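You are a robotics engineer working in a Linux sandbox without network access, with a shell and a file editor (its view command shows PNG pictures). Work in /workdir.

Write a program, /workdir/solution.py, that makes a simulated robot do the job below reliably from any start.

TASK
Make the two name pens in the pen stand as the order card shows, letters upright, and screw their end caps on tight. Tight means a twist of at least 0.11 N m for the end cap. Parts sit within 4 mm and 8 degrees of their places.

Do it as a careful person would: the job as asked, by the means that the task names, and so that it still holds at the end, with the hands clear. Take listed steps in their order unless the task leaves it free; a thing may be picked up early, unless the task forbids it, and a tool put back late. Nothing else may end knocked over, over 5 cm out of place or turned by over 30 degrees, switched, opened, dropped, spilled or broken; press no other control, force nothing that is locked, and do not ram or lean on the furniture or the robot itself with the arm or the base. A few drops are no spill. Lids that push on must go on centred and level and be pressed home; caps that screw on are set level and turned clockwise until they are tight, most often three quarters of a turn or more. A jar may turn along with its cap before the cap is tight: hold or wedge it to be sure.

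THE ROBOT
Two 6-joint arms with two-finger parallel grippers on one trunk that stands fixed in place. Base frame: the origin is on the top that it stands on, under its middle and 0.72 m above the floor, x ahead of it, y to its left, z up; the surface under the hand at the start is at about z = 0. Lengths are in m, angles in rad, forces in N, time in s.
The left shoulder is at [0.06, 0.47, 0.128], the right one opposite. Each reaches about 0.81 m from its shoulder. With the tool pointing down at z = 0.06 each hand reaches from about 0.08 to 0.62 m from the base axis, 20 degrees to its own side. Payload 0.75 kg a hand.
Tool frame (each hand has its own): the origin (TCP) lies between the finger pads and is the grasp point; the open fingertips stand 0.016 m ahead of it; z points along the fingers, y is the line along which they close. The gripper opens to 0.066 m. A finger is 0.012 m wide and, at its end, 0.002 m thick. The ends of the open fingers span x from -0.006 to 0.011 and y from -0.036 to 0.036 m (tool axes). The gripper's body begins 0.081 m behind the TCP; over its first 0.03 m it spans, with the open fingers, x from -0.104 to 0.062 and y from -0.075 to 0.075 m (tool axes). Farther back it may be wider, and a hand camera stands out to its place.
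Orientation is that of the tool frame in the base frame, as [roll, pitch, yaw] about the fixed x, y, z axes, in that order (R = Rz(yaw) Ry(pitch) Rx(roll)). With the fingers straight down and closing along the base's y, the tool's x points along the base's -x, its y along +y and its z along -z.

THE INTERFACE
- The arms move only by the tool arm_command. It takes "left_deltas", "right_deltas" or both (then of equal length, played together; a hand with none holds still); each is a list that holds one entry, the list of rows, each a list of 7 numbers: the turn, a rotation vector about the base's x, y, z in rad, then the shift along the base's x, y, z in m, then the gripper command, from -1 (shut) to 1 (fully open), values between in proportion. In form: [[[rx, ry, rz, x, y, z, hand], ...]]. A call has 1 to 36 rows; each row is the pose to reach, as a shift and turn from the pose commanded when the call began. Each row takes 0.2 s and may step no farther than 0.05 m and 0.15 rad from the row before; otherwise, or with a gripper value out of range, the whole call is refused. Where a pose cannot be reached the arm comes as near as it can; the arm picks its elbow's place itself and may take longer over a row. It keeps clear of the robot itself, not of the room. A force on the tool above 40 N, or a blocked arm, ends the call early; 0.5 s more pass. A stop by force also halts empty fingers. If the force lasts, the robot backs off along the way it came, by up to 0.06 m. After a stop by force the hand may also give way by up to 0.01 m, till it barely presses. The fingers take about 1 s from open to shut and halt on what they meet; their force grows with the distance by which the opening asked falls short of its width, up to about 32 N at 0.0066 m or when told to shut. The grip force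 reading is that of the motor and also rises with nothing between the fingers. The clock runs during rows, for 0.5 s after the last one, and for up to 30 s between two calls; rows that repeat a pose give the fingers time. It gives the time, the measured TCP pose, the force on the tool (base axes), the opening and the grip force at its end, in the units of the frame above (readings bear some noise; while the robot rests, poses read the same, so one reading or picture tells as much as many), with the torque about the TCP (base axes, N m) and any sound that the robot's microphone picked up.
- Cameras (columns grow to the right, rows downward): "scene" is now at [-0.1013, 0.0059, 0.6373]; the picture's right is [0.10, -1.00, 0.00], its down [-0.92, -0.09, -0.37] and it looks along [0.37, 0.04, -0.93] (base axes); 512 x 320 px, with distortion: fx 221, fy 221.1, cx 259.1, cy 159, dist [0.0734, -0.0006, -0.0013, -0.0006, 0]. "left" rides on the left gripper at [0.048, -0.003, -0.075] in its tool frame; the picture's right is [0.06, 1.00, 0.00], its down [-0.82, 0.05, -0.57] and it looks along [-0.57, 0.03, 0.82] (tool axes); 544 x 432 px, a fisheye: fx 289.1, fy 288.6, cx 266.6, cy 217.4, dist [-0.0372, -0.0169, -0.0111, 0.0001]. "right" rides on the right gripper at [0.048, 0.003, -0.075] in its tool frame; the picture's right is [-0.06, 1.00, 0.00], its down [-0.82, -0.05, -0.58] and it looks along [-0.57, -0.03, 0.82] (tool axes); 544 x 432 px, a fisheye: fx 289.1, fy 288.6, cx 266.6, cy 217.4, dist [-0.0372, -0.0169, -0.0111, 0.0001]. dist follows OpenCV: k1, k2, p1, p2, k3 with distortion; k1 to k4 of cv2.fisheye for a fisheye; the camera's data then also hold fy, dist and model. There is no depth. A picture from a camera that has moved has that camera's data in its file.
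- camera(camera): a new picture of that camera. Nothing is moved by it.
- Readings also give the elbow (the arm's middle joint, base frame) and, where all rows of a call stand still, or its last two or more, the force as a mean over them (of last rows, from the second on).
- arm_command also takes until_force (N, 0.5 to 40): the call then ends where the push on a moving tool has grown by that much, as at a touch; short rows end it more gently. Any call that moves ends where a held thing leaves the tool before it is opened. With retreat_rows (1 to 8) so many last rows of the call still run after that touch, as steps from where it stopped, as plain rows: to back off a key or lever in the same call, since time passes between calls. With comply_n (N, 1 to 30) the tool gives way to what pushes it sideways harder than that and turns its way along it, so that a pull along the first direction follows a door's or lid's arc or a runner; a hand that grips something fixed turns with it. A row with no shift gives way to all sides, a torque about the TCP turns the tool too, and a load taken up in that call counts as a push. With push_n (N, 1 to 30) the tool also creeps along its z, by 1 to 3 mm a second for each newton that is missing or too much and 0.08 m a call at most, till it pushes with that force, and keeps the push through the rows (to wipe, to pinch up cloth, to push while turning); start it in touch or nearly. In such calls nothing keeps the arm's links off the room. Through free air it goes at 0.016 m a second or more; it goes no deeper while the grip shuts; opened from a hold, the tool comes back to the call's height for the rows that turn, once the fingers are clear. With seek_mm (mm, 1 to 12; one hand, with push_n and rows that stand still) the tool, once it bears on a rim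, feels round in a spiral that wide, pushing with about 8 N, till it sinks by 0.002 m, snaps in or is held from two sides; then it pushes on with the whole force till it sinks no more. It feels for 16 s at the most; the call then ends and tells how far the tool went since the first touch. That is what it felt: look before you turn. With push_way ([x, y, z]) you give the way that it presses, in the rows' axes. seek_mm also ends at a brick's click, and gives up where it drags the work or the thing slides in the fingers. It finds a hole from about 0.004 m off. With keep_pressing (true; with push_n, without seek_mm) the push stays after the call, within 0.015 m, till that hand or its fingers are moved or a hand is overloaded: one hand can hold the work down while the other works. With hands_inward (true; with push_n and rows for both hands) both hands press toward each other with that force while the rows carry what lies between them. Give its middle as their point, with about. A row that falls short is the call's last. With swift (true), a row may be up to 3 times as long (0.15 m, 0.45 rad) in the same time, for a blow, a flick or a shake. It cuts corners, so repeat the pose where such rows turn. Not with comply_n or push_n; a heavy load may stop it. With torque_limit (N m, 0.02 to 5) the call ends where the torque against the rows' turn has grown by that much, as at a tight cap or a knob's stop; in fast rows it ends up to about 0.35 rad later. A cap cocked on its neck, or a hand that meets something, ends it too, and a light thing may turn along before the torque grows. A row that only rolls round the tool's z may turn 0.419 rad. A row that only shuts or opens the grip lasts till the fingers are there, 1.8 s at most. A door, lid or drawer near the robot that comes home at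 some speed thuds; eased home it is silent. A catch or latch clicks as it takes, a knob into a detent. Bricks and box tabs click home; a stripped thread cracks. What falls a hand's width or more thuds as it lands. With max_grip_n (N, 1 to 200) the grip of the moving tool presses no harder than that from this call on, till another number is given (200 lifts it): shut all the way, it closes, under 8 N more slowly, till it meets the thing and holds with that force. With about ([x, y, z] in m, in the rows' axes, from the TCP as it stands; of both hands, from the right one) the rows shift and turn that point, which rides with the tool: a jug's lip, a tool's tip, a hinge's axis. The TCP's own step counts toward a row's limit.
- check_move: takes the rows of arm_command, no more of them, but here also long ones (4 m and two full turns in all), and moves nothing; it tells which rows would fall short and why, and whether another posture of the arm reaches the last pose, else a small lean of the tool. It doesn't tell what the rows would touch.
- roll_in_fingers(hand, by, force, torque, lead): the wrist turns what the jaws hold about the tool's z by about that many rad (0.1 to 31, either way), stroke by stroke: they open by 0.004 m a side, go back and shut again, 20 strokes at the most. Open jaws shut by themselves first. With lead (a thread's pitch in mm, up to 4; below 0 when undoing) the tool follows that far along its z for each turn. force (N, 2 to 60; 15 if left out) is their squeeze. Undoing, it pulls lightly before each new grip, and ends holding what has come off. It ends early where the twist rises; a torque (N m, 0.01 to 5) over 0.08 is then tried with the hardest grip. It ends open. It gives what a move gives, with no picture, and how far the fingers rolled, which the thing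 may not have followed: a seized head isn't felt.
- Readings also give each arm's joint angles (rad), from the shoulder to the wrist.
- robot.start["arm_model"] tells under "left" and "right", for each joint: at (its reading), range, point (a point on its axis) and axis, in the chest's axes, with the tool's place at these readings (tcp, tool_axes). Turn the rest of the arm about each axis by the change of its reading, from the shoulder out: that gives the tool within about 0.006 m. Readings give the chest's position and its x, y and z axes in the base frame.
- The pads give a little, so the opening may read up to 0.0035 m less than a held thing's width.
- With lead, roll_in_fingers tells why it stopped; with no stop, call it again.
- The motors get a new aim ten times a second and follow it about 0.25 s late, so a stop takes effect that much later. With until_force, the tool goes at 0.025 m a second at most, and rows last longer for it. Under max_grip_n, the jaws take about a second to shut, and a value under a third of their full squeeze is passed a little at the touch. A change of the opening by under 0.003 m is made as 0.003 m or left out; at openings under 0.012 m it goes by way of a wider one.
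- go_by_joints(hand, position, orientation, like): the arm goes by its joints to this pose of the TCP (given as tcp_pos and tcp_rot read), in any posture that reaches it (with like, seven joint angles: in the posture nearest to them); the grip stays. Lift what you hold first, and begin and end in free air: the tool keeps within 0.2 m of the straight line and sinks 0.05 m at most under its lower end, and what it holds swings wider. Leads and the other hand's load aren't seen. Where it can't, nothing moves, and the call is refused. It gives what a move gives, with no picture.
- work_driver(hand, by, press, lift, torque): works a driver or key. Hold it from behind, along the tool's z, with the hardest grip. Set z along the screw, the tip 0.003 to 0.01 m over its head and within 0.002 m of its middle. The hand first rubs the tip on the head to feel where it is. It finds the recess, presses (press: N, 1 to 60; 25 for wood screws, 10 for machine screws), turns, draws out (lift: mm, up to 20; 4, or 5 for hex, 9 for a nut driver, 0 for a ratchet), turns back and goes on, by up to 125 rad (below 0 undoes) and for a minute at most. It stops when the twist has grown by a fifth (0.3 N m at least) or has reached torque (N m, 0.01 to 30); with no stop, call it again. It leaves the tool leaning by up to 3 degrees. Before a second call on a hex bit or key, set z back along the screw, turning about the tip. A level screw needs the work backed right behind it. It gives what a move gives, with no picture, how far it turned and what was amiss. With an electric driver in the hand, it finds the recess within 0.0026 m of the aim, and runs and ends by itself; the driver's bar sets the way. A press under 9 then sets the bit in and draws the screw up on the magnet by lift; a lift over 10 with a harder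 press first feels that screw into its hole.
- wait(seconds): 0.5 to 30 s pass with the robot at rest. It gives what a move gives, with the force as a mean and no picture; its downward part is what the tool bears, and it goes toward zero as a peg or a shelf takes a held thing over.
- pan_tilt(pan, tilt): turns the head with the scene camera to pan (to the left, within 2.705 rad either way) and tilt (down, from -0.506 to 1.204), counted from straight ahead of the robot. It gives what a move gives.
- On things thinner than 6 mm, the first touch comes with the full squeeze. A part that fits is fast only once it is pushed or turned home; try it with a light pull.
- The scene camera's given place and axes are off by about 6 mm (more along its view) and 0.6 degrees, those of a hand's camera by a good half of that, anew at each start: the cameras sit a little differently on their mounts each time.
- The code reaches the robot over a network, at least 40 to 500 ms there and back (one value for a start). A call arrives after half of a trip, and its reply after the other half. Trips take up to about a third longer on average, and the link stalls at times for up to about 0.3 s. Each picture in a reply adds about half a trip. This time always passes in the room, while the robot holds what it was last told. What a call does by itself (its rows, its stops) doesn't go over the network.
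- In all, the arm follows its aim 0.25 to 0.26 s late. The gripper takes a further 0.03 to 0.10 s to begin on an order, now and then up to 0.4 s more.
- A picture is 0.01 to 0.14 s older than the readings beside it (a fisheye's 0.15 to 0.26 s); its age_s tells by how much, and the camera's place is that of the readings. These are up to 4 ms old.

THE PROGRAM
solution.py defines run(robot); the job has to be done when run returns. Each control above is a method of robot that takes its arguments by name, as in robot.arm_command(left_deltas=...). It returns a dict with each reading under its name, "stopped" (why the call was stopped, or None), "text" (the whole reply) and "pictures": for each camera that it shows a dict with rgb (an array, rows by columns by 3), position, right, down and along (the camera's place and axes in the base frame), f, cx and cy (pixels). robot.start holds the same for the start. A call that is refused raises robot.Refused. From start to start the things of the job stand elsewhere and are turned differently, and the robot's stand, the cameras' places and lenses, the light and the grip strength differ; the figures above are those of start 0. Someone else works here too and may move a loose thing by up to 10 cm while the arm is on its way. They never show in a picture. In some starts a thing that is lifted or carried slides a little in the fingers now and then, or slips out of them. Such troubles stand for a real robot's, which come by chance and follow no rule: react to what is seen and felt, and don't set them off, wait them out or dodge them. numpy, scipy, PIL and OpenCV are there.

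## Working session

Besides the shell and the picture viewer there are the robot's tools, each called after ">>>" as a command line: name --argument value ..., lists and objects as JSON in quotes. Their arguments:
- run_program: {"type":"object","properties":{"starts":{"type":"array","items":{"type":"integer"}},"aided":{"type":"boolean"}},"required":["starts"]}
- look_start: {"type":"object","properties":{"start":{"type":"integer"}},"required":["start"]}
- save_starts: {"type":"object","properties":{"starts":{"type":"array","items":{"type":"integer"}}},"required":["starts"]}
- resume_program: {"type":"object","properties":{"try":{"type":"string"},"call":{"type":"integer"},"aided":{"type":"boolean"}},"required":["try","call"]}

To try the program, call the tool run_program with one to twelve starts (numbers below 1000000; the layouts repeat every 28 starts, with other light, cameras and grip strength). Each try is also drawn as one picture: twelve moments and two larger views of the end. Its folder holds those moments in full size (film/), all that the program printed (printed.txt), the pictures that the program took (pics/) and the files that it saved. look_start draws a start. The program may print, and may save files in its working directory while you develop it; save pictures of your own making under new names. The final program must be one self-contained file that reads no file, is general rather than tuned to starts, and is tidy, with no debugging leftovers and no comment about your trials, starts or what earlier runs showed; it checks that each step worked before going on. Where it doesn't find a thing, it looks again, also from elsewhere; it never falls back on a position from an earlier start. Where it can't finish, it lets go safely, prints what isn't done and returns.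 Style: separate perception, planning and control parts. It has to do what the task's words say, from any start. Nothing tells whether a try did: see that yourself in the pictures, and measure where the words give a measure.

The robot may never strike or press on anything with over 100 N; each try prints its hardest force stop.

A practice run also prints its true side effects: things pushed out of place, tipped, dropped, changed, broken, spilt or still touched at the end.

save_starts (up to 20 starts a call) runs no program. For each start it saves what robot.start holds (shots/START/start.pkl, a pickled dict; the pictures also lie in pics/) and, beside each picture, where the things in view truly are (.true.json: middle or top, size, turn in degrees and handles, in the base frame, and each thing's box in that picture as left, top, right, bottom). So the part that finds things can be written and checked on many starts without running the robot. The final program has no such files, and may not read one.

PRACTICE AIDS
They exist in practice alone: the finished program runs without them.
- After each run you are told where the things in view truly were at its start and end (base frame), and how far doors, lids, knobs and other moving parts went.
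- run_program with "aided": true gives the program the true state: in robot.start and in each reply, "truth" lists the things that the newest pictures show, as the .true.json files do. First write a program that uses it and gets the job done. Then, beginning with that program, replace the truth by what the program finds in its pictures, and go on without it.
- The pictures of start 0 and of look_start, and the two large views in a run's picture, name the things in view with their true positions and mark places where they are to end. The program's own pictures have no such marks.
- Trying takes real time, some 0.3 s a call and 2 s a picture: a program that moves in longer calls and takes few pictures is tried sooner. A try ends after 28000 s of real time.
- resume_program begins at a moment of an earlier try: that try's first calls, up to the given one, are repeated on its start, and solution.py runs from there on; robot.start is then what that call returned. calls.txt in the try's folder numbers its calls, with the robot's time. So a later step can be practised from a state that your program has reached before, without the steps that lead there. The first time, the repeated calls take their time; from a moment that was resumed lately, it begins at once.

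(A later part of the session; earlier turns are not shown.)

```bash
cd /workdir; cat src/10_geometry.py src/20_camera.py src/25_parts.py
```

```text
import itertools
from dataclasses import dataclass, field
from functools import cached_property

import cv2
import numpy as np
from scipy import ndimage
from scipy.optimize import least_squares, linear_sum_assignment
from scipy.sparse.csgraph import dijkstra
from scipy.spatial.distance import cdist
from scipy.spatial.transform import Rotation

# ============================================================================
# Geometry
# ============================================================================

X, Y, UP = np.eye(3)
SIDES = ("left", "right")


def unit(v):
    v = np.asarray(v, float)
    return v / np.linalg.norm(v, axis=-1, keepdims=True)


def wrap(angle, period=2 * np.pi):
    return (angle + period / 2) % period - period / 2


def heading(v):
    return np.arctan2(v[..., 1], v[..., 0])


def level(yaw):
    """The horizontal unit vector with this heading."""
    return np.stack([np.cos(yaw), np.sin(yaw), np.zeros_like(yaw)], -1)


def rotation(vector):
    return Rotation.from_rotvec(np.array(vector, float)).as_matrix()


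def rotation_vector(matrix):
    return Rotation.from_matrix(matrix).as_rotvec()


def axis_turn(axis, angle):
    """Rotation matrices about a coordinate axis, for any array of angles."""
    angle = np.asarray(angle, float)
    i, j = (axis + 1) % 3, (axis + 2) % 3
    m = np.zeros(angle.shape + (3, 3))
    m[..., axis, axis] = 1
    m[..., i, i] = m[..., j, j] = np.cos(angle)
    m[..., j, i] = np.sin(angle)
    m[..., i, j] = -np.sin(angle)
    return m


def tool_frame(yaw, tilt=0.0, twist=0.0):
    """Fingers down, then leant by tilt toward the heading yaw; the camera trails."""
    return axis_turn(2, yaw) @ axis_turn(1, np.pi - np.asarray(tilt)) @ axis_turn(2, twist)


def apply(matrices, vectors):
    return np.einsum("...ij,...j->...i", matrices, vectors)


def transpose(matrices):
    return np.swapaxes(matrices, -1, -2)


class Kinematics:
    """Closed-form model of one arm, with the errors that calibration finds in it.

    Joints: waist, shoulder, elbow, forearm roll, wrist pitch, wrist twist. The
    wrist pitch is kept positive, so that no path crosses the wrist's singularity.
    """

    JOINTS = [0, 1, 3, 4, 5, 6]
    ERROR_SPREAD = np.repeat([0.003, 0.006, 0.02, 0.02, 0.015, 0.01], 3)

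    def __init__(self, model, chest):
        at, limits, point, axis = (np.array(model[key])[self.JOINTS] for key in ("at", "range", "point", "axis"))
        upper, fore, hand = point[2] - point[1], point[4] - point[2], np.array(model["tcp"]) - point[4]
        self.signs = np.sign([axis[0, 2], 1, 1, axis[3] @ fore, 1, axis[5] @ hand])
        self.shoulder = point[1] + chest
        self.upper, self.fore, self.hand = (np.linalg.norm(v) for v in (upper, fore, hand))
        self.crook = np.arctan2(upper @ level(at[0] * self.signs[0]), upper[2]) - at[1]
        self.low, self.high = limits[:, 0] + 0.1, limits[:, 1] - 0.1
        self.low[[2, 4]] = 0.45, 0.3
        self.set_errors(np.zeros(18))

    def set_errors(self, errors):
        """Camera shift and turn, six joint offsets, base turn and shift."""
        self.errors = errors
        self.offsets, self.base_turn, self.base_shift = errors[6:12], rotation(errors[12:15]), errors[15:18]

    def _chain(self, q):
        q = np.asarray(q, float)
        waist = axis_turn(2, q[..., 0])
        elbow = self.upper * (waist @ axis_turn(1, q[..., 1] + self.crook))[..., 2]
        forearm = waist @ axis_turn(1, q[..., 1] + q[..., 2])
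        wrist = elbow + self.fore * forearm[..., 2]
        frame = forearm @ axis_turn(2, q[..., 3]) @ axis_turn(1, q[..., 4]) @ axis_turn(2, q[..., 5])
        return elbow, wrist, wrist + self.hand * frame[..., 2], frame

    def read_pose(self, q):
        """The tool's pose as the robot itself reckons it."""
        _, _, tcp, frame = self._chain(q)
        return self.shoulder + tcp, frame

    def read_joints(self, position, frame):
        """Inverse of read_pose; NaN where the pose is out of reach."""
        wrist = position - self.hand * frame[..., 2] - self.shoulder
        out, up = np.hypot(wrist[..., 0], wrist[..., 1]), wrist[..., 2]
        with np.errstate(invalid="ignore"):
            bend = np.arccos((out ** 2 + up ** 2 - self.upper ** 2 - self.fore ** 2) / (2 * self.upper * self.fore))
        lean = np.arctan2(out, up) - np.arctan2(self.fore * np.sin(bend), self.upper + self.fore * np.cos(bend))
        waist = heading(wrist)
        m = transpose(axis_turn(2, waist) @ axis_turn(1, lean + bend)) @ frame
        return np.stack(np.broadcast_arrays(
            waist, lean - self.crook, bend + self.crook, np.arctan2(m[..., 1, 2], m[..., 0, 2]),
            np.arccos(np.clip(m[..., 2, 2], -1, 1)), np.arctan2(m[..., 2, 1], -m[..., 2, 0])), -1)

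    def links(self, q):
        """True elbow, wrist, TCP and tool frame."""
        *points, frame = self._chain(q + self.offsets)
        return *(p @ self.base_turn.T + self.shoulder + self.base_shift for p in points), self.base_turn @ frame

    def pose(self, q):
        return self.links(q)[2:]

    def joints(self, position, frame):
        """Joint readings at which the tool truly has this pose."""
        position = (position - self.shoulder - self.base_shift) @ self.base_turn + self.shoulder
        return self.read_joints(position, self.base_turn.T @ frame) - self.offsets

    def room(self, q):
        """Angle left to the nearest joint limit; negative if there is none."""
        return np.nan_to_num(np.minimum(q - self.low, self.high - q), nan=-1.0).min(-1)

    def jacobian(self, q, point):
        """Motion of a point that rides with the tool, per joint."""
        position, frame = self.pose(q + 1e-5 * np.vstack([np.zeros(6), np.eye(6)]))
        moved = position + frame @ point
        return (moved[1:] - moved[0]).T / 1e-5


# ============================================================================
# Perception
# ============================================================================

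WOOD = np.array([190.0, 160.0, 110.0])


class View:
    """A picture with its lens and its place in the room; gain makes the table's colour WOOD."""

    def __init__(self, data, gain=1.0, arm=None, q=None):
        self.rgb = (np.asarray(data["rgb"])[..., :3] * gain).astype(np.float32)
        self.focal = np.array([data["f"], data.get("fy", data["f"])])
        self.middle = np.array([data["cx"], data["cy"]])
        self.dist = np.array(data.get("dist", np.zeros(5)), float)
        self.fisheye = data.get("model") == "fisheye"
        self.position, self.frame = given_place(data)
        self.arm, self.q = arm, q
        self.update()

    def update(self):
        """Take over the newest calibration of the arm that carries the camera."""
        if self.arm is not None:
            self.position, self.frame = self.arm.camera_pose(self.q)

    def pixels(self, local):
        """Pixels of points given in the camera's axes."""
        x, y, z, k = local[..., 0], local[..., 1], local[..., 2], self.dist
        if self.fisheye:
            across = np.maximum(np.hypot(x, y), 1e-12)
            angle = np.arctan2(across, z)
            t = np.minimum(angle, 1.15) ** 2
            scale = angle * (1 + t * (k[0] + t * (k[1] + t * (k[2] + t * k[3])))) / across
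            x, y = x * scale, y * scale
        else:
            a, b = x / np.maximum(z, 1e-3), y / np.maximum(z, 1e-3)
            r = np.minimum(a * a + b * b, 4.0)
            scale = 1 + r * (k[0] + r * (k[1] + r * k[4]))
            x = a * scale + 2 * k[2] * a * b + k[3] * (r + 2 * a * a)
            y = b * scale + 2 * k[3] * a * b + k[2] * (r + 2 * b * b)
        return np.stack([x, y], -1) * self.focal + self.middle

    def directions(self, pixels):
        """Inverse of pixels: unit vectors in the camera's axes."""
        aim = (np.asarray(pixels, float) - self.middle) / self.focal
        flat = aim.copy()
        for _ in range(16):
            if self.fisheye:
                angle = np.linalg.norm(flat, axis=-1, keepdims=True)
                local = np.concatenate([flat * np.sinc(angle / np.pi), np.cos(angle)], -1)
            else:
                local = np.concatenate([flat, np.ones_like(flat[..., :1])], -1)
            flat += 0.7 * (aim - (self.pixels(local) - self.middle) / self.focal)
        return unit(local)

    def project(self, points):
        return self.pixels((np.asarray(points) - self.position) @ self.frame)

    def at_height(self, directions, z):
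        """Where lines of sight, given in the camera's axes, come down to this height."""
        rays = directions @ self.frame.T
        return self.position + rays * (z - self.position[2]) / np.minimum(rays[..., 2:], -1e-3)

    def pixel_size(self, point):
        return np.linalg.norm(point - self.position, axis=-1) / self.focal[0]

    def holds(self, pixels, border):
        inside = ((pixels > border) & (pixels < np.array(self.rgb.shape[1::-1]) - border)).all(-1)
        return inside & (np.linalg.norm(pixels - self.middle, axis=-1) < (self.focal[0] - border if self.fisheye else np.inf))

    def frames(self, points, border=6):
        return self.holds(self.project(points), border)

    def sample(self, points):
        """The colours at a grid of points in the room."""
        pixels = self.project(points).astype(np.float32)
        return cv2.remap(self.rgb, pixels[..., 0], pixels[..., 1], cv2.INTER_CUBIC, borderMode=cv2.BORDER_REPLICATE)

    @cached_property
    def spots(self):
        return find_spots(self)


def given_place(picture):
    axes = np.array([picture["right"], picture["down"], picture["along"]]).T
    return np.array(picture["position"], float), Rotation.from_matrix(axes).as_matrix()


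def grid(centre, down, right, rows, columns):
    """Points centre + rows * down + columns * right, laid out as a picture."""
    return centre + np.multiply.outer(rows, down)[:, None] + np.multiply.outer(columns, right)


def white_balance(picture):
    view = View(picture)
    table = grid(np.zeros(3), X, Y, np.linspace(0, 0.5, 40), np.linspace(-0.5, 0.5, 70))
    colours = view.sample(table)[view.frames(table)]
    red, green, blue = colours.T
    wood = colours[(red > 0.97 * green) & (green > 1.08 * blue) & (red > 80)]
    return WOOD / np.median(wood, 0) if len(wood) > 20 else np.ones(3)


# ---- The parts, and how they look


def tones(rgb):
    """Brightness, greenness and blueness on a log scale; all are zero for bare wood."""
    logs = np.log((np.maximum(rgb, 0) + 10) / (WOOD + 10))
    return logs.mean(-1), logs[..., 1] - logs[..., 0], logs[..., 2] - logs[..., 0]


def colour_range(light=(-9, 9), green=(-9, 9), blue=(-9, 9)):
    """A function that tells, from 0 to 1, whether colours lie within these tones."""
    def likeness(rgb):
        inside = [np.minimum(tone - low, high - tone) for tone, (low, high) in zip(tones(rgb), (light, green, blue))]
        return np.clip(0.5 + np.min(inside, 0) / 0.16, 0, 1)
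    return likeness


def turned_shape(profile, sides=24):
    """Corner points of a body of revolution, from (radius, height) pairs in mm."""
    ring = level(np.arange(sides) * 2 * np.pi / sides)
    return 1e-3 * np.vstack([ring * radius + UP * height for radius, height in profile])


def round_bead_shape(radius, height):
    return turned_shape([(np.sqrt(radius ** 2 - z ** 2), z) for z in np.linspace(-height / 2, height / 2, 11)])


@dataclass(frozen=True, eq=False)
class Kind:
    """A sort of part. Its frame lies in the middle of what is gripped, z up along the hole or rod."""
    name: str
    width: float
    height: float
    shape: np.ndarray
    colour: object
    lengths: tuple    # least and greatest extents of its patch of colour in a picture
    breadths: tuple


WHITE = colour_range(light=(-0.5, 9), green=(0.0, 0.32), blue=(0.23, 0.54))
GREY = colour_range(light=(-0.9, 9), green=(0.0, 0.32), blue=(0.18, 0.54))
DARK = colour_range(light=(-9, -0.75))
BARE_WOOD = colour_range(light=(-0.75, 0.4), green=(-0.14, 0.14), blue=(-0.3, 0.22))
MAT = colour_range(light=(-1.0, -0.15), green=(0.1, 0.4), blue=(0.48, 0.9))
BARREL = turned_shape([(5.9, -32), (5.9, 32)])

CUBE = Kind("letter bead", 0.015, 0.015, 0.0075 * np.array(list(itertools.product((-1, 1), repeat=3))),
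            WHITE, (0.0135, 0.029), (0.011, 0.024))
PINK = Kind("pink bead", 0.018, 0.014, round_bead_shape(9, 14),
            colour_range(light=(-1.2, 9), green=(-0.9, -0.17), blue=(-0.22, 0.3)), (0.013, 0.024), (0.010, 0.022))
YELLOW = Kind("yellow bead", 0.026, 0.022, round_bead_shape(13, 22),
              colour_range(light=(-1.3, 9), green=(-0.2, 0.2), blue=(-9, -0.45)), (0.019, 0.033), (0.016, 0.031))
CAP = Kind("end cap", 0.014, 0.014, turned_shape([(7, -7), (7, 3), (6.4, 5), (5, 6.4), (3, 7)]),
           GREY, (0.006, 0.0165), (0.004, 0.014))
TEAL = Kind("teal pen", 0.011, 0.064, BARREL, colour_range(green=(0.42, 9), blue=(0.45, 9)), (0.042, 0.078), (0.006, 0.02))
PURPLE = Kind("purple pen", 0.011, 0.064, BARREL, colour_range(light=(-1.2, 9), green=(-9, -0.03), blue=(0.28, 9)),
              (0.042, 0.078), (0.006, 0.02))
PENS = (TEAL, PURPLE)
KINDS = (CUBE, PINK, YELLOW, CAP, TEAL, PURPLE)

# What the order card shows on each pen, from the barrel up; a letter stands for its bead.
ORDER = {TEAL: [*"ELBBEP", PINK], PURPLE: [YELLOW, *"TOOS", YELLOW]}


def resting_height(kind):
    return (kind.width if kind in PENS else kind.height) / 2


@dataclass
class Spot:
    """A patch of a part's colour, in the camera's axes; sizes are angles."""
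    kind: Kind
    direction: np.ndarray
    length: float
    breadth: float
    long_way: np.ndarray
    on_table: float    # the share of its surroundings that is bare table


def find_spots(view):
    smooth = cv2.GaussianBlur(view.rgb, (0, 0), 0.6)
    table, spots = np.maximum(BARE_WOOD(smooth), MAT(smooth)), []
    for kind in KINDS:
        mask = (kind.colour(smooth) > 0.5).astype(np.uint8)
        if kind is CUBE:
            bright = (tones(smooth)[0] > 0.1).astype(np.uint8)
            mask &= cv2.dilate(bright, np.ones((31, 31), np.uint8)) & (bright | cv2.morphologyEx(mask, cv2.MORPH_OPEN, np.ones((3, 3), np.uint8)))
        for contour in cv2.findContours(mask, cv2.RETR_LIST, cv2.CHAIN_APPROX_SIMPLE)[0]:
            if not 0.5 <= -cv2.contourArea(contour, oriented=True) < 20000:
                continue
            corners = (cv2.convexHull(contour) + [[0.5, 0], [0, 0.5], [-0.5, 0], [0, -0.5]]).reshape(-1, 2)
            if not view.holds(corners, 2).all():
                continue
            rays = view.directions(corners)
            ahead = unit(rays.mean(0))
            across = unit(np.cross(Y, ahead))
            axes = np.array([across, np.cross(ahead, across)])
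            hull = cv2.convexHull((1000 * rays @ axes.T / (rays @ ahead)[:, None]).astype(np.float32))
            m = cv2.moments(hull)
            spreads, ways = np.linalg.eigh(np.array([[m["mu20"], m["mu11"]], [m["mu11"], m["mu02"]]]) / m["m00"])
            breadth, length = np.sqrt(14 * spreads) / 1000
            middle = np.array([m["m10"], m["m01"]]) / m["m00"] / 1000
            ring = middle + (level(np.arange(24) / 24 * 2 * np.pi)[:, :2] * (0.5 * np.array([breadth, length]) + 0.5 * breadth + 0.008)) @ ways.T
            around = ndimage.map_coordinates(table, view.pixels(ahead + ring @ axes).T[::-1], order=0, mode="nearest")
            spots.append(Spot(kind, unit(ahead + middle @ axes), length, breadth, ways[:, 1] @ axes, around.mean()))
    return spots


def sightings(view, slack=0.0):
    """(spot, place on the table) for the spots that have the size of their kind there."""
    found = []
    for spot in view.spots:
        kind = spot.kind
        place = view.at_height(spot.direction, 0.013 if kind is CAP else resting_height(kind))
        distance = np.linalg.norm(place - view.position)
        loose = 1 + slack + 50 * view.pixel_size(place)
        if distance < 1.0 and spot.on_table > (0.7 if kind is CAP else 0.4) and all(low / loose < size * distance < high * loose for size, (low, high)
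                                  in ((spot.length, kind.lengths), (spot.breadth, kind.breadths))):
            found.append((spot, place))
    return found
```

```bash
cd /workdir; cat src/30_outline.py src/35_room.py src/40_calibration.py src/45_letters.py src/48_bench.py
```

```text
# ---- Fitting the outline of a known convex shape to one or more pictures


def outline(view, corners, count=90):
    """Points on the outline of a convex body as this view sees it, with outward normals."""
    rays = corners - view.position
    ahead = unit(rays.mean(0))
    across = unit(np.cross(ahead, view.frame[:, 1]))
    flat = rays @ np.array([across, np.cross(ahead, across)]).T / (rays @ ahead)[:, None]
    ring = cv2.convexHull(flat.astype(np.float32), returnPoints=False)[:, 0]
    ring = np.append(ring, ring[0])
    gone = np.concatenate([[0], np.cumsum(np.linalg.norm(np.diff(flat[ring], axis=0), axis=1))])
    marks = (np.arange(count) + 0.5) * gone[-1] / count
    points = np.column_stack([np.interp(marks, gone, axis) for axis in corners[ring].T])
    edges = np.diff(corners[ring], axis=0)[np.searchsorted(gone, marks) - 1]
    normals = unit(np.cross(edges, points - view.position))
    return points, normals * np.sign(((points - corners.mean(0)) * normals).sum(1))[:, None]


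def edge_strength(view, points, normals, offsets, colour):
    """How much each place along each normal looks like the edge of a thing of this colour."""
    strip = view.sample(points[:, None] + offsets[:, None] * normals[:, None])
    pixel = view.pixel_size(points.mean(0)) / (offsets[1] - offsets[0])
    slope = pixel * np.linalg.norm(ndimage.gaussian_filter1d(np.sqrt(strip.clip(0) + 8), 0.7 * pixel, 1, order=1), axis=2)
    strength = slope / (slope + 0.7)
    if colour is not None:
        inside = ndimage.shift(colour(strip), (0, 1.6 * pixel), order=1, mode="nearest")
        strength *= 0.15 + 0.85 * inside
    return strength


@dataclass
class Fit:
    position: np.ndarray
    frame: np.ndarray
    score: float
    swelling: float = 0.0


def fit_outline(views, shape, position, frame, freedom, colour=None, usable=None):
    """The pose near the given one whose outline lies best on edges in the pictures.

    Each row of freedom is a change (shift, turn, swelling) that the pose may be off by, either way.
    usable(view, points, normals) tells which outline points can be trusted.
    """
    freedom = np.array(freedom, float)
    spread = np.random.default_rng(0).uniform(-1, 1, (1200, len(freedom)))
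    spread[0] = 0
    total, score = np.zeros(len(freedom)), 0.0
    for scales, count in (((1.0, 0.4, 0.15), 1200), ((0.12, 0.06, 0.03, 0.015), 300)):
        strengths, levers = [], []
        reach = scales[0] * 1.6 * np.linalg.norm(freedom[:, :3], axis=1).max() + 0.003
        step = max(min(view.pixel_size(position) for view in views) / 3, reach / 150)
        offsets = np.arange(-int(reach / step), int(reach / step) + 1) * step
        for view in views:
            points, normals = outline(view, position + shape @ frame.T)
            keep = view.frames(points) & (True if usable is None else usable(view, points, normals))
            if keep.sum() >= 6:
                points, normals = points[keep], normals[keep]
                strengths.append(edge_strength(view, points, normals, offsets, colour))
                levers.append(np.column_stack([normals, np.cross(points - position, normals), np.ones(len(points))]) @ freedom.T / step)
        if not strengths:
            return Fit(position, frame, 0.0)
        strengths, levers, best = np.vstack(strengths), np.vstack(levers), np.zeros(len(freedom))
        for scale in scales:
            blur = 0.5 * scale * np.sqrt((levers ** 2).sum(1).mean()) / count ** (1 / max(len(freedom), 2))
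            soft = ndimage.gaussian_filter1d(strengths, max(blur, 0.3), 1)
            trials = best + scale * spread[:count]
            where = np.clip(len(offsets) // 2 + total @ freedom[:, 6] / step + trials @ levers.T, 0, len(offsets) - 1.001)
            low, share, rows = where.astype(int), where % 1, np.arange(len(soft))
            scores = (soft[rows, low] * (1 - share) + soft[rows, low + 1] * share).mean(1)
            pick = np.argmax(scores - 0.015 * ((total + trials) ** 2).sum(1))
            best, score = trials[pick], scores[pick]
        total, motion = total + best, best @ freedom
        position, frame = position + motion[:3], rotation(motion[3:6]) @ frame
    return Fit(position, frame, score, total @ freedom[:, 6])


def shifts(*vectors):
    return [[*v, 0, 0, 0, 0] for v in vectors]


def turns(*vectors):
    return [[0, 0, 0, *v, 0] for v in vectors]


def swelling(amount):
    return [[0, 0, 0, 0, 0, 0, amount]]


# ---- The stand and the order card

STAND_TOP = 0.043
CARD_WIDTH, CARD_HEIGHT = 0.42, 0.28
HOLE = turned_shape([(6.9, 0)])


def find_stand(view):
    """Rough middles of the two holes, by matching the stand's top in a view from above."""
    step, best = 0.002, (0.3, None)
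    xs, ys = np.arange(0.05, 0.5, step), np.arange(-0.4, 0.4, step)
    top = view.sample(grid(UP * STAND_TOP, X, Y, xs, ys))
    offsets = grid(np.zeros(3), X, Y, np.arange(-14, 15) * step, np.arange(-40, 41) * step)
    for yaw in np.radians(np.arange(-40, 41, 2)):
        across, along, _ = np.moveaxis(offsets @ axis_turn(2, yaw), -1, 0)
        model = np.full(offsets.shape, (190, 135, 75), np.float32)
        model[np.hypot(abs(along) - 0.045, across) < 0.007] = 40, 25, 10
        model[(abs(along - 0.064) < 0.004) & (abs(across) < 0.015)] = 50, 160, 145
        model[(abs(along + 0.064) < 0.004) & (abs(across) < 0.015)] = 135, 70, 150
        _, score, _, (column, row) = cv2.minMaxLoc(cv2.matchTemplate(top, cv2.GaussianBlur(model, (0, 0), 1), cv2.TM_CCOEFF_NORMED))
        if score > best[0]:
            middle, half = np.array([xs[row + 14], ys[column + 40], STAND_TOP]), 0.045 * level(yaw + np.pi / 2)
            best = score, {TEAL: middle + half, PURPLE: middle - half}
    return best[1]


def refine_hole(views, hole, reach=0.004):
    return fit_outline(views, HOLE, hole, np.eye(3), shifts(X * reach, Y * reach), DARK).position


def find_card(view):
    """The middle and the heading of the line along which the card's face meets the table."""
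    step, best = 0.004, (0.0, None)
    xs, ys = np.arange(0.25, 0.85, step), np.arange(-0.7, 0.8, step)
    table = grid(np.zeros(3), X, Y, xs, ys)
    colours = view.sample(table)
    paper = (WHITE(colours) * (tones(colours)[0] > -0.2) * view.frames(table, 1)).astype(np.float32)
    offsets = grid(np.zeros(3), X, Y, np.arange(-30, 31) * step, np.arange(-65, 66) * step)
    for yaw in np.radians(np.arange(-24, 25, 1.5)):
        behind, along, _ = np.moveaxis(offsets @ axis_turn(2, yaw), -1, 0)
        beside = abs(along) > CARD_WIDTH / 2
        model = np.where(beside | (behind < 0), -3.0 * (abs(behind + 0.005) < 0.025), np.exp(-np.abs(behind) / 0.03))
        _, score, _, (column, row) = cv2.minMaxLoc(cv2.matchTemplate(paper, model.astype(np.float32), cv2.TM_CCORR))
        if score > max(best[0], 100):
            best = score, (np.array([xs[row + 30], ys[column + 65], 0.0]), yaw)
    return best[1]


# ---- Calibration of both arms and the scene camera on the beads that lie about

MARK_KINDS = (CUBE, PINK, YELLOW, TEAL, PURPLE)


def match_roughly(view, marks):
    """(view, mark number, spot) for the marks that an uncalibrated view shows."""
    spots = [spot for spot, _ in sightings(view, slack=0.15) if spot.kind in MARK_KINDS]
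    if len(spots) < 4:
        return []
    seen = np.array([spot.direction for spot in spots])
    expected = unit((np.array([mark.position for mark in marks]) - view.position) @ view.frame)
    unlike = 9.0 * np.array([[mark.kind is not spot.kind for spot in spots] for mark in marks])
    best = 3.0, []
    for i, j in np.argwhere(cdist(expected, seen) + unlike < 0.2):
        turn = rotation(np.cross(expected[i], seen[j]))
        for gate in (0.07, 0.05, 0.035):
            misses = cdist(expected @ turn.T, seen) + unlike
            rows, columns = linear_sum_assignment(np.minimum(misses, gate))
            near = misses[rows, columns] < gate
            rows, columns = rows[near], columns[near]
            if len(rows) < 3:
                break
            turn = Rotation.align_vectors(seen[columns], expected[rows])[0].as_matrix()
        score = (1 - 0.5 * misses[rows, columns] / gate).sum() - 3 * np.linalg.norm(rotation_vector(turn))
        if score > best[0]:
            best = score, [(view, row, spots[column]) for row, column in zip(rows, columns)]
    return best[1]


def match_closely(view, marks, gate):
    matches = []
    for spot, place in sightings(view):
        misses = [np.linalg.norm(place - mark.position) if mark.kind is spot.kind else 1.0 for mark in marks]
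        if spot.kind in MARK_KINDS and min(misses) < gate:
            matches.append((view, int(np.argmin(misses)), spot))
    return matches


def adjust(arms, head, marks, matches):
    """Bundle adjustment of the arms' errors, the head's error and the marks' places."""
    groups = [[m for m in matches if m[0].arm is owner] for owner in (*arms, head)]
    data = [(owner, np.array([view.q for view, _, _ in group]), [number for _, number, _ in group],
             np.array([spot.direction for _, _, spot in group]),
             np.array([3.0 if spot.kind in PENS else 1.0 for _, _, spot in group]))
            for owner, group in zip((*arms, head), groups) if group]
    places = np.array([mark.position for mark in marks])
    spread = np.concatenate([Kinematics.ERROR_SPREAD] * 2 + [Head.ERROR_SPREAD, np.full(2 * len(marks), 0.03)])

    def take(x):
        x = x * spread
        for arm, errors in zip(arms, x[:36].reshape(2, 18)):
            arm.kin.set_errors(errors)
        head.errors = x[36:42]
        return places + np.pad(x[42:].reshape(-1, 2), ((0, 0), (0, 1)))

    def residuals(x):
        points, parts = take(x), [x]
        for owner, q, numbers, seen, doubt in data:
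            position, frame = owner.camera_pose(q)
            lines = apply(transpose(frame), points[numbers] - position)
            misses = (unit(lines) - seen) / (doubt * (0.0011 + 0.0003 / np.linalg.norm(lines, axis=1)))[:, None]
            squares = (misses ** 2).sum(1, keepdims=True) / 4 + 1e-12
            parts.append((misses * np.sqrt(np.log1p(squares) / squares)).ravel())
        return np.concatenate(parts)

    first = np.concatenate([arms[0].kin.errors, arms[1].kin.errors, head.errors, np.zeros(2 * len(marks))]) / spread
    for mark, place in zip(marks, take(least_squares(residuals, first, max_nfev=60).x)):
        mark.position = place
    for view, _, _ in matches:
        view.update()


# ---- Reading the letters

LETTERS = "PEBLSOT"


# ---- What is known about the bench

PEN_BELOW, PEN_ABOVE = 0.045, 0.145    # from the middle of the barrel to the nib and to the rod's tip
ROD_TOP, ROD_LENGTH = 0.194, 0.109     # of a pen that stands in its hole


@dataclass(eq=False)
class Part:
    kind: Kind
    position: np.ndarray
    frame: np.ndarray = field(default_factory=lambda: np.eye(3))
    letters: np.ndarray = field(default_factory=lambda: np.zeros(len(LETTERS)))
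    weight: float = 0.0

    def balls(self):
        if self.kind not in PENS:
            return np.array([[*self.position, (0.66 if self.kind is CUBE else 0.52) * self.kind.width]])
        along = [self.position + self.frame[:, 2] * z for z in (0.006 - PEN_BELOW, 0.032, PEN_ABOVE)]
        return np.vstack([balls_along(along[0], along[1], 0.007), balls_along(along[1], along[2], 0.003)])


class Bench:
    """The fixed things, the parts that lie loose, and what is on the pens that stand."""

    def __init__(self, arms, post_top):
        self.bases = [arm.kin.shoulder * [1, 1, 0] for arm in arms]
        self.post_top = post_top
        self.holes = self.card = None
        self.parts = []
        self.stacks = {}

    def space(self, extra_balls=(), without=None):
        """The obstacles, but for one part or one standing pen."""
        columns = [[0, 0, 0.056, 0.012]]
        boxes = [(np.array([0.78, 0, 0.5]), np.eye(3), np.array([0.15, 1.0, 0.5]))]
        for base in self.bases:
            columns += [[*base[:2], 0.106, 0.022], [*base[:2], 0.07, 0.18]]
            boxes.append((base + [-0.11, 0, 0.04], np.eye(3), np.array([0.06, 0.055, 0.05])))
        if self.card is not None:
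            axes = axis_turn(2, self.card[1]) @ axis_turn(1, 0.17)
            half = np.array([0.06, CARD_WIDTH / 2 + 0.01, CARD_HEIGHT / 2 + 0.02])
            boxes.append((self.card[0] + axes @ [half[0] - 0.005, 0, CARD_HEIGHT / 2], axes, half))
        if self.holes is not None:
            middle = (self.holes[TEAL] + self.holes[PURPLE]) / 2 * [1, 1, 0]
            axes = axis_turn(2, heading(self.holes[TEAL] - self.holes[PURPLE]))
            boxes += [(middle, axes, np.array([0.076, 0.023, STAND_TOP])), (middle, axes, np.array([0.096, 0.036, 0.009]))]
        for pen, stack in self.stacks.items():
            if pen is not without:
                beads = sum(kind_of(item).height for item in stack)
                columns += [[*self.holes[pen][:2], 0.007, ROD_TOP + 0.002]]
                columns += [[*self.holes[pen][:2], 0.014, ROD_TOP - ROD_LENGTH + beads]] if stack else []
        balls = [balls_along([0, 0, 0.03], self.post_top, 0.04), [[*self.post_top, 0.08]], *extra_balls]
        balls += [part.balls() for part in self.parts if part is not without]
        return Space(np.vstack(balls), np.array(columns), boxes)

    def fixtures(self):
        """The obstacles that are no loose parts."""
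        loose, self.parts = self.parts, []
        space, self.parts = self.space(), loose
        return space

    def sightings(self, view):
        """The view's sightings that lie on the open table, in free sight."""
        found, space = sightings(view), self.fixtures()
        if not found:
            return []
        places = np.array([place for _, place in found])
        lines = places[:, None] + np.linspace(0.003, 0.3, 50)[:, None] * unit(view.position - places)[:, None]
        reach = np.linalg.norm(view.position - places, axis=1)[:, None] > np.linspace(0.003, 0.3, 50)
        free = space.gaps(lines, np.where(reach, -0.003, -1.0)) > 0
        free &= (places[:, 0] > -0.14) & (np.abs(places[:, 1]) < 0.66)
        return [sighting for sighting, is_free in zip(found, free) if is_free]


def kind_of(item):
    """The kind of an entry of the order."""
    return CUBE if isinstance(item, str) else item


def gather(bench, views, gate=0.012):
    """Parts from the sightings that agree between views, the best attested first."""
    found = [(spot, place, view) for view in views for spot, place in bench.sightings(view)]
    parts = []
    for kind in KINDS:
        own = [entry for entry in found if entry[0].kind is kind]
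        places = np.array([place for _, place, _ in own]).reshape(-1, 3)
        pixels = np.array([view.pixel_size(place) for _, place, view in own])
        weights = 1 / (1 + (pixels / 0.001) ** 2)
        near = cdist(places, places) < gate + 2 * np.maximum.outer(pixels, pixels)
        while weights.any():
            members = near[np.argmax(near @ weights * (weights > 0))] & (weights > 0)
            position = np.average(places[members], 0, weights[members])
            parts.append(Part(kind, np.append(position[:2], resting_height(kind)), weight=weights[members].sum()))
            weights[members] = 0
    return sorted(parts, key=lambda part: -part.weight)


def wanted(kind):
    """How many parts of this kind the order takes."""
    return 1 if kind in PENS else 2 if kind is CAP else sum(kind_of(item) is kind for items in ORDER.values() for item in items)
```

```bash
cd /workdir; cat src/50_space.py src/60_arm.py src/70_job.py
```

```text
# ============================================================================
# Planning
# ============================================================================

# Balls (x, y, z, radius in mm, tool frame) that cover a finger and the hand's body.
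FINGER_BALLS = 1e-3 * np.array([
    [0, 1.5, 13.5, 2.5], [3, 1.5, 13.5, 2.5], [7, 1.5, 13.5, 2.5], [-2, 3, 6, 4.5], [8, 3, 6, 4.5],
    [-3, 5, -4, 7], [9, 5, -4, 7], [-6, 9, -19, 10], [11, 9, -19, 10],
    [-10, 14, -40, 15], [14, 14, -40, 15], [-10, 14, -62, 18], [14, 14, -62, 18]])
BODY_BALLS = 1e-3 * np.array(
    [[x, y, -92, 21] for x in (-14, 12) for y in (-62, -31, 0, 31, 62)]
    + [[51, 0, -84, 16], [42, 0, -112, 24], [-82, -10, -108, 28], [-82, 10, -108, 28], [-48, 0, -122, 26],
       [0, 0, -130, 42], [0, 0, -165, 38], [0, 0, -200, 38]])
NO_BALLS = np.zeros((0, 4))


def hand_balls(opening):
    finger = FINGER_BALLS + [0, opening / 2, 0, 0]
    return np.vstack([finger, finger * [1, -1, 1, 1], BODY_BALLS])


def arm_balls(kin, q, hand):
    """Centres and radii of balls that cover the hand and the forearm."""
    elbow, wrist, tcp, frame = kin.links(q)
    fore = elbow[..., None, :] + np.linspace(0, 1, 7)[:-1, None] * (wrist - elbow)[..., None, :]
    centres = np.concatenate([tcp[..., None, :] + hand[:, :3] @ transpose(frame), fore], -2)
    return centres, np.concatenate([hand[:, 3], [0.055, 0.05, 0.04, 0.04, 0.04, 0.04]])


def balls_along(a, b, radius):
    count = int(np.linalg.norm(np.subtract(b, a)) / max(radius, 0.004)) + 2
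    return np.column_stack([np.linspace(a, b, count), np.full(count, radius)])


@dataclass
class Space:
    """What an arm must keep clear of, besides the table."""
    balls: np.ndarray      # x, y, z, radius
    columns: np.ndarray    # x, y, radius, top
    boxes: list            # centre, axes, half sizes

    def gaps(self, centres, radii):
        """The least gap for each set of balls."""
        flat = centres.reshape(-1, 3)
        outside = np.stack([cdist(flat[:, :2], self.columns[:, :2]) - self.columns[:, 2], flat[:, 2:] - self.columns[:, 3]])
        gap = np.minimum(flat[:, 2], (np.hypot(*np.maximum(outside, 0)) + np.minimum(outside.max(0), 0)).min(1))
        for centre, axes, half in self.boxes:
            outside = np.abs((flat - centre) @ axes) - half
            gap = np.minimum(gap, np.linalg.norm(np.maximum(outside, 0), axis=1) + np.minimum(outside.max(1), 0))
        near = self.balls[((self.balls[:, :3] > flat.min(0) - 0.15) & (self.balls[:, :3] < flat.max(0) + 0.15)).all(1)]
        if len(near):
            gap = np.minimum(gap, (cdist(flat, near[:, :3]) - near[:, 3]).min(1))
        return (gap.reshape(centres.shape[:-1]) - radii).min(-1)

    def clearance(self, kin, q, hand):
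        centres, radii = arm_balls(kin, q, hand)
        elbow = centres[..., len(hand), :]
        upper_arm = segment_gaps(kin.shoulder, elbow, centres[..., :len(hand), :])[0] - hand[:, 3] - 0.04
        return np.minimum(self.gaps(centres, radii), upper_arm.min(-1))


JOINT_LEVERS = np.array([0.5, 0.5, 0.4, 0.15, 0.2, 0.1])


def joint_line(a, b, step=0.015):
    return np.linspace(a, b, int(np.abs(b - a) @ JOINT_LEVERS / step) + 2)


def find_route(kin, hand, space, start, goal, rng, margin=0.03):
    """A short chain of postures whose straight joint lines are free, or None.

    The margin is asked for in full only away from the two ends.
    """
    ends = np.array([start, goal])
    end_places, end_gaps = kin.pose(ends)[0], space.clearance(kin, ends, hand)

    def free(q):
        away = np.maximum(cdist(kin.pose(q)[0], end_places) - 0.01, 0)
        return space.clearance(kin, q, hand) >= np.minimum(margin, (end_gaps - 0.003 + 0.15 * away).min(1))

    nodes, known = ends, {}
    for spread in (0.0, 0.05, 0.1, 0.2, 0.3, 0.4):
        if spread:
            shares = rng.choice([0, 0.25, 0.5, 0.75, 1], (120, 1))
            extra = start + shares * (goal - start) + rng.normal(0, spread, (120, 6)) / (JOINT_LEVERS + 0.2)
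            extra = np.clip(extra, kin.low, kin.high)
            nodes = np.vstack([nodes, extra[free(extra)][:25]])
        cost = cdist(nodes * JOINT_LEVERS, nodes * JOINT_LEVERS) + 0.03
        for _ in range(60):
            for (i, j), is_free in known.items():
                if not is_free:
                    cost[i, j] = cost[j, i] = 0
            before = dijkstra(cost, indices=0, return_predecessors=True)[1]
            if before[1] < 0:
                break
            chain = [1]
            while chain[0]:
                chain.insert(0, before[chain[0]])
            for edge in zip(chain, chain[1:]):
                if edge not in known:
                    known[edge] = free(joint_line(*nodes[list(edge)])).all()
                if not known[edge]:
                    break
            else:
                return nodes[chain]
    return None


def sight_postures(arm, target, rng, azimuth, elevation, distance, off_axis=0.55, count=6000):
    """Random postures whose camera sees the target from within these ranges."""
    azimuths, elevations, distances = (rng.uniform(*span, count) for span in (azimuth, elevation, distance))
    outward = level(azimuths) * np.cos(elevations)[:, None] + UP * np.sin(elevations)[:, None]
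    facing = axis_turn(2, azimuths) @ axis_turn(1, -np.pi / 2 - elevations) @ axis_turn(2, rng.uniform(-np.pi, np.pi, count))
    aside = np.column_stack([rng.uniform(-off_axis, off_axis, (count, 2)), np.zeros(count)])
    tools = facing @ rotation(aside) @ arm.mount[1].T
    q = arm.kin.joints(target + outward * distances[:, None] - tools @ arm.mount[0], tools)
    return q[arm.kin.room(q) > 0.05]


def segment_gaps(start, end, points):
    """How far sets of points are from line segments, and how far along these."""
    line, offset = end - start, points - np.asarray(start)[..., None, :]
    share = np.clip(np.einsum("...bi,...i->...b", offset, line) / (line * line).sum(-1)[..., None], 0, 1)
    return np.linalg.norm(offset - share[..., None] * line[..., None, :], axis=-1), share


def sight_gaps(cameras, target, centres, radii):
    """How far, seen at the target, the lines of sight pass by sets of balls."""
    gaps, share = segment_gaps(cameras, target, centres)
    return ((gaps - radii) / np.maximum(share, 0.3)).min(-1)


def in_sight(arm, q, points):
    """For each posture and point: whether the camera frames it, clear of the open fingers."""
    (camera, axes), (tcp, tool) = arm.camera_pose(q), arm.kin.pose(q)
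    framed = arm.lens.holds(arm.lens.pixels((points - camera[:, None]) @ axes), 20)
    fingers = hand_balls(arm.opening)[:2 * len(FINGER_BALLS)]
    return framed & (sight_gaps(arm.mount[0], (points - tcp[:, None]) @ tool, fingers[:, :3], fingers[:, 3]) > 0.01)


def survey_postures(arm, space, marks, cells, rng, count):
    """Postures that between them show these cells of the table and tell most about the arm's errors."""
    q = np.vstack([sight_postures(arm, target, rng, (-np.pi, np.pi), (0.7, 1.4), (0.16, 0.32), count=60)
                   for target in np.vstack([marks, cells[::3]])])
    q = q[arm.kin.pose(q)[1][:, 2, 2] < -0.45]
    q = rng.permutation(q[space.clearance(arm.kin, q, hand_balls(arm.FULL_OPENING)) > 0.06])[:400]
    cameras = arm.camera_pose(q)[0]
    covers = in_sight(arm, q, cells) & (cdist(cameras, cells) < 0.36)
    sharpness = in_sight(arm, q, marks) / (0.0003 + 0.002 * cdist(cameras, marks) ** 0.5 * (1 + cdist(cameras, marks) ** 2 / 0.2))

    def lines(errors):
        arm.kin.set_errors(errors)
        position, frame = arm.camera_pose(q)
        return unit((marks - position[:, None]) @ frame) * sharpness[..., None]

    errors = arm.kin.errors
    slopes = np.stack([lines(errors + 0.01 * step) for step in np.diag(Kinematics.ERROR_SPREAD)], -1)
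    slopes = (slopes - lines(errors)[..., None]).reshape(len(q), -1, 18) / 0.01
    gains = transpose(slopes) @ slopes
    known, worth, chosen = np.eye(18), np.full(len(cells), 25 / len(cells)), []
    for _ in range(count):
        chosen.append(np.argmax(np.linalg.slogdet(known + gains)[1] + covers @ worth))
        known, worth = known + gains[chosen[-1]], worth * np.where(covers[chosen[-1]], 0.5, 1)
    tour, left = [arm.q], list(q[np.unique(chosen)])
    while left:
        tour.append(left.pop(int(np.argmin(np.abs(np.array(left) - tour[-1]).max(1)))))
    return tour[1:]


# ============================================================================
# Control
# ============================================================================


class Trouble(Exception):
    """A step did not work."""


class Head:
    """The scene camera."""

    ERROR_SPREAD = np.repeat([0.007, 0.012], 3)

    def __init__(self, robot, start):
        self.robot, self.errors = robot, np.zeros(6)
        self.gain = white_balance(start["pictures"]["scene"])

    def camera_pose(self, given):
        frame = rotation(given[..., 3:])
        return given[..., :3] + frame @ self.errors[:3], frame @ rotation(self.errors[3:])

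    def look(self):
        return self.view_of(self.robot.camera(camera="scene")["pictures"]["scene"])

    def view_of(self, picture):
        position, frame = given_place(picture)
        return View(picture, self.gain, self, np.concatenate([position, rotation_vector(frame)]))


class Arm:
    """One arm with its gripper and camera, commanded through its joints."""

    FULL_OPENING = 0.066

    def __init__(self, robot, side, start):
        self.robot, self.side = robot, side
        self.kin = Kinematics(start["arm_model"][side], np.array(start["chest position"]))
        self.take_readings(start)
        self.command, self.grip = self.q.copy(), 1.0
        self.mount_samples = []
        self.note_mount(start["pictures"][side])
        self.gain, self.lens = white_balance(start["pictures"][side]), View(start["pictures"][side])

    # ---- state

    def take_readings(self, reply):
        frame = Rotation.from_euler("xyz", reply[self.side + "_tcp_rot"]).as_matrix()
        self.q = self.kin.read_joints(np.array(reply[self.side + "_tcp_pos"]), frame)
        self.opening = reply[self.side + "_grip_width"]
        self.force = np.array(reply[self.side + "_contact_force"])
        self.reply = reply
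        return reply

    def pose(self):
        return self.kin.pose(self.q)

    def point(self, local):
        position, frame = self.pose()
        return position + frame @ local

    def note_mount(self, picture):
        """Average the camera's place on the hand as the robot gives it."""
        (tcp, tool), (position, frame) = self.kin.read_pose(self.q), given_place(picture)
        self.mount_samples.append(np.concatenate([tool.T @ (position - tcp), rotation_vector(tool.T @ frame)]))
        mean = np.mean(self.mount_samples, 0)
        self.mount = mean[:3], rotation(mean[3:])

    def camera_pose(self, q):
        (position, frame), errors = self.kin.pose(q), self.kin.errors
        return position + frame @ (self.mount[0] + errors[:3]), frame @ self.mount[1] @ rotation(errors[3:6])

    def look(self):
        reply = self.robot.camera(camera=self.side)
        return self.view_of(reply["pictures"][self.side])

    def view_of(self, picture):
        position, frame = given_place(picture)
        tool = frame @ self.mount[1].T
        return View(picture, self.gain, self, self.kin.read_joints(position - tool @ self.mount[0], tool))

    def whole_balls(self, q=None, load=NO_BALLS):
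        """This arm as an obstacle for the other."""
        q = self.q if q is None else q
        centres, radii = arm_balls(self.kin, q, np.vstack([hand_balls(self.opening), load]))
        return np.vstack([np.column_stack([centres, radii]), balls_along(self.kin.shoulder, self.kin.links(q)[0], 0.055)])

    # ---- motion

    def play(self, postures, **options):
        """Command one posture per row."""
        for first in range(0, len(postures), 36):
            part = np.array(postures[first:first + 36])
            (origin, frame), (positions, frames) = self.kin.read_pose(self.command), self.kin.read_pose(part)
            rows = np.column_stack([rotation_vector(frames @ frame.T), positions - origin, np.full(len(part), self.grip)])
            reply = self.take_readings(self.robot.arm_command(**{self.side + "_deltas": [rows.tolist()]}, **options))
            self.command = part[-1]
            if reply["stopped"]:
                self.command = self.q.copy()
                break
        return reply

    def follow(self, chain, pace=1.0, rest=0, **options):
        """Run along straight joint lines through these commands, at a share of full speed."""
        dense = np.vstack([joint_line(a, b, 0.002) for a, b in zip([self.command, *chain], chain)])
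        positions, frames = self.kin.read_pose(dense)
        steps = np.maximum(np.linalg.norm(np.diff(positions, axis=0), axis=1) / 0.045,
                           np.linalg.norm(rotation_vector(frames[1:] @ transpose(frames[:-1])), axis=1) / 0.135)
        steps = np.maximum(steps, np.abs(np.diff(dense, axis=0)).max(1) / 0.2)
        gone = np.concatenate([[0], np.cumsum(steps / pace + 1e-9)])
        marks = np.linspace(0, gone[-1], int(gone[-1]) + 2)[1:]
        rows = np.column_stack([np.interp(marks, gone, joint) for joint in dense.T])
        return self.play([*rows] + [rows[-1]] * rest, **options)

    def jump(self, q):
        """Go by the robot's own joint move, which also sets the command anew."""
        position, frame = self.kin.read_pose(q)
        self.take_readings(self.robot.go_by_joints(
            hand=self.side, position=position.tolist(), orientation=Rotation.from_matrix(frame).as_euler("xyz").tolist(),
            like=np.insert(q * self.kin.signs, 2, 0).tolist()))
        self.command = q.copy()

    def asked_opening(self):
        return (self.grip + 1) / 2 * self.FULL_OPENING

    def set_opening(self, opening, **options):
        self.grip = float(np.clip(2 * opening / self.FULL_OPENING - 1, -1, 1))
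        return self.play([self.command], **options)


class Workshop:
    """Both arms and the head at the bench: safe travel, looking around, keeping track of the parts."""

    def __init__(self, robot):
        self.robot, self.rng = robot, np.random.default_rng(1)
        self.arms = [Arm(robot, side, robot.start) for side in SIDES]
        self.head = Head(robot, robot.start)
        self.first_view = self.head.view_of(robot.start["pictures"]["scene"])
        self.bench = Bench(self.arms, self.first_view.position + [-0.06, 0, -0.04])

    def other(self, arm):
        return self.arms[arm is self.arms[0]]

    def space(self, arm, extra_balls=(), without=None):
        return self.bench.space([self.other(arm).whole_balls(), *extra_balls], without)

    def travel(self, arm, q, load=NO_BALLS, margin=0.03, pace=0.85):
        hand = np.vstack([hand_balls(max(arm.opening, arm.asked_opening())), load])
        route = find_route(arm.kin, hand, self.space(arm), arm.q, q, self.rng, margin)
        if route is None:
            raise Trouble(f"no free way for the {arm.side} arm")
        arm.follow(route[1:], pace)

    def park(self, arm, **options):
        yaw = -0.15 * np.sign(arm.kin.shoulder[1])
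        q = arm.kin.read_joints(arm.kin.shoulder + 0.24 * level(yaw) + 0.08 * UP, tool_frame(yaw, 0.1))
        if np.abs(q - arm.q).max() > 0.1:
            self.travel(arm, q, **options)

    def survey(self):
        """Find the fixed things, calibrate the arms, and map the parts."""
        bench = self.bench
        bench.card = find_card(self.first_view)
        for arm in self.arms:
            arm.jump(arm.q)
        for arm in self.arms:
            self.park(arm, margin=0.05)
        overviews = [self.first_view, self.head.look()]
        bench.card, bench.holes = find_card(overviews[1]), find_stand(overviews[1])
        marks = [part for part in gather(bench, overviews) if part.kind in MARK_KINDS]
        cells = grid(np.zeros(3), X, Y, np.arange(-0.05, 0.56, 0.05), np.arange(-0.58, 0.6, 0.05)).reshape(-1, 3)
        cells = cells[bench.fixtures().gaps(cells[:, None] + 0.02 * UP, 0.0) > 0.01]
        views = []
        for arm in self.arms:
            own = cells[cells[:, 1] * np.sign(arm.kin.shoulder[1]) > -0.05]
            for q in survey_postures(arm, self.space(arm), np.array([mark.position for mark in marks]), own, self.rng, 12):
                self.travel(arm, q, margin=0.06)
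                views.append(arm.look())
            self.park(arm, margin=0.06)
        return overviews, views
```

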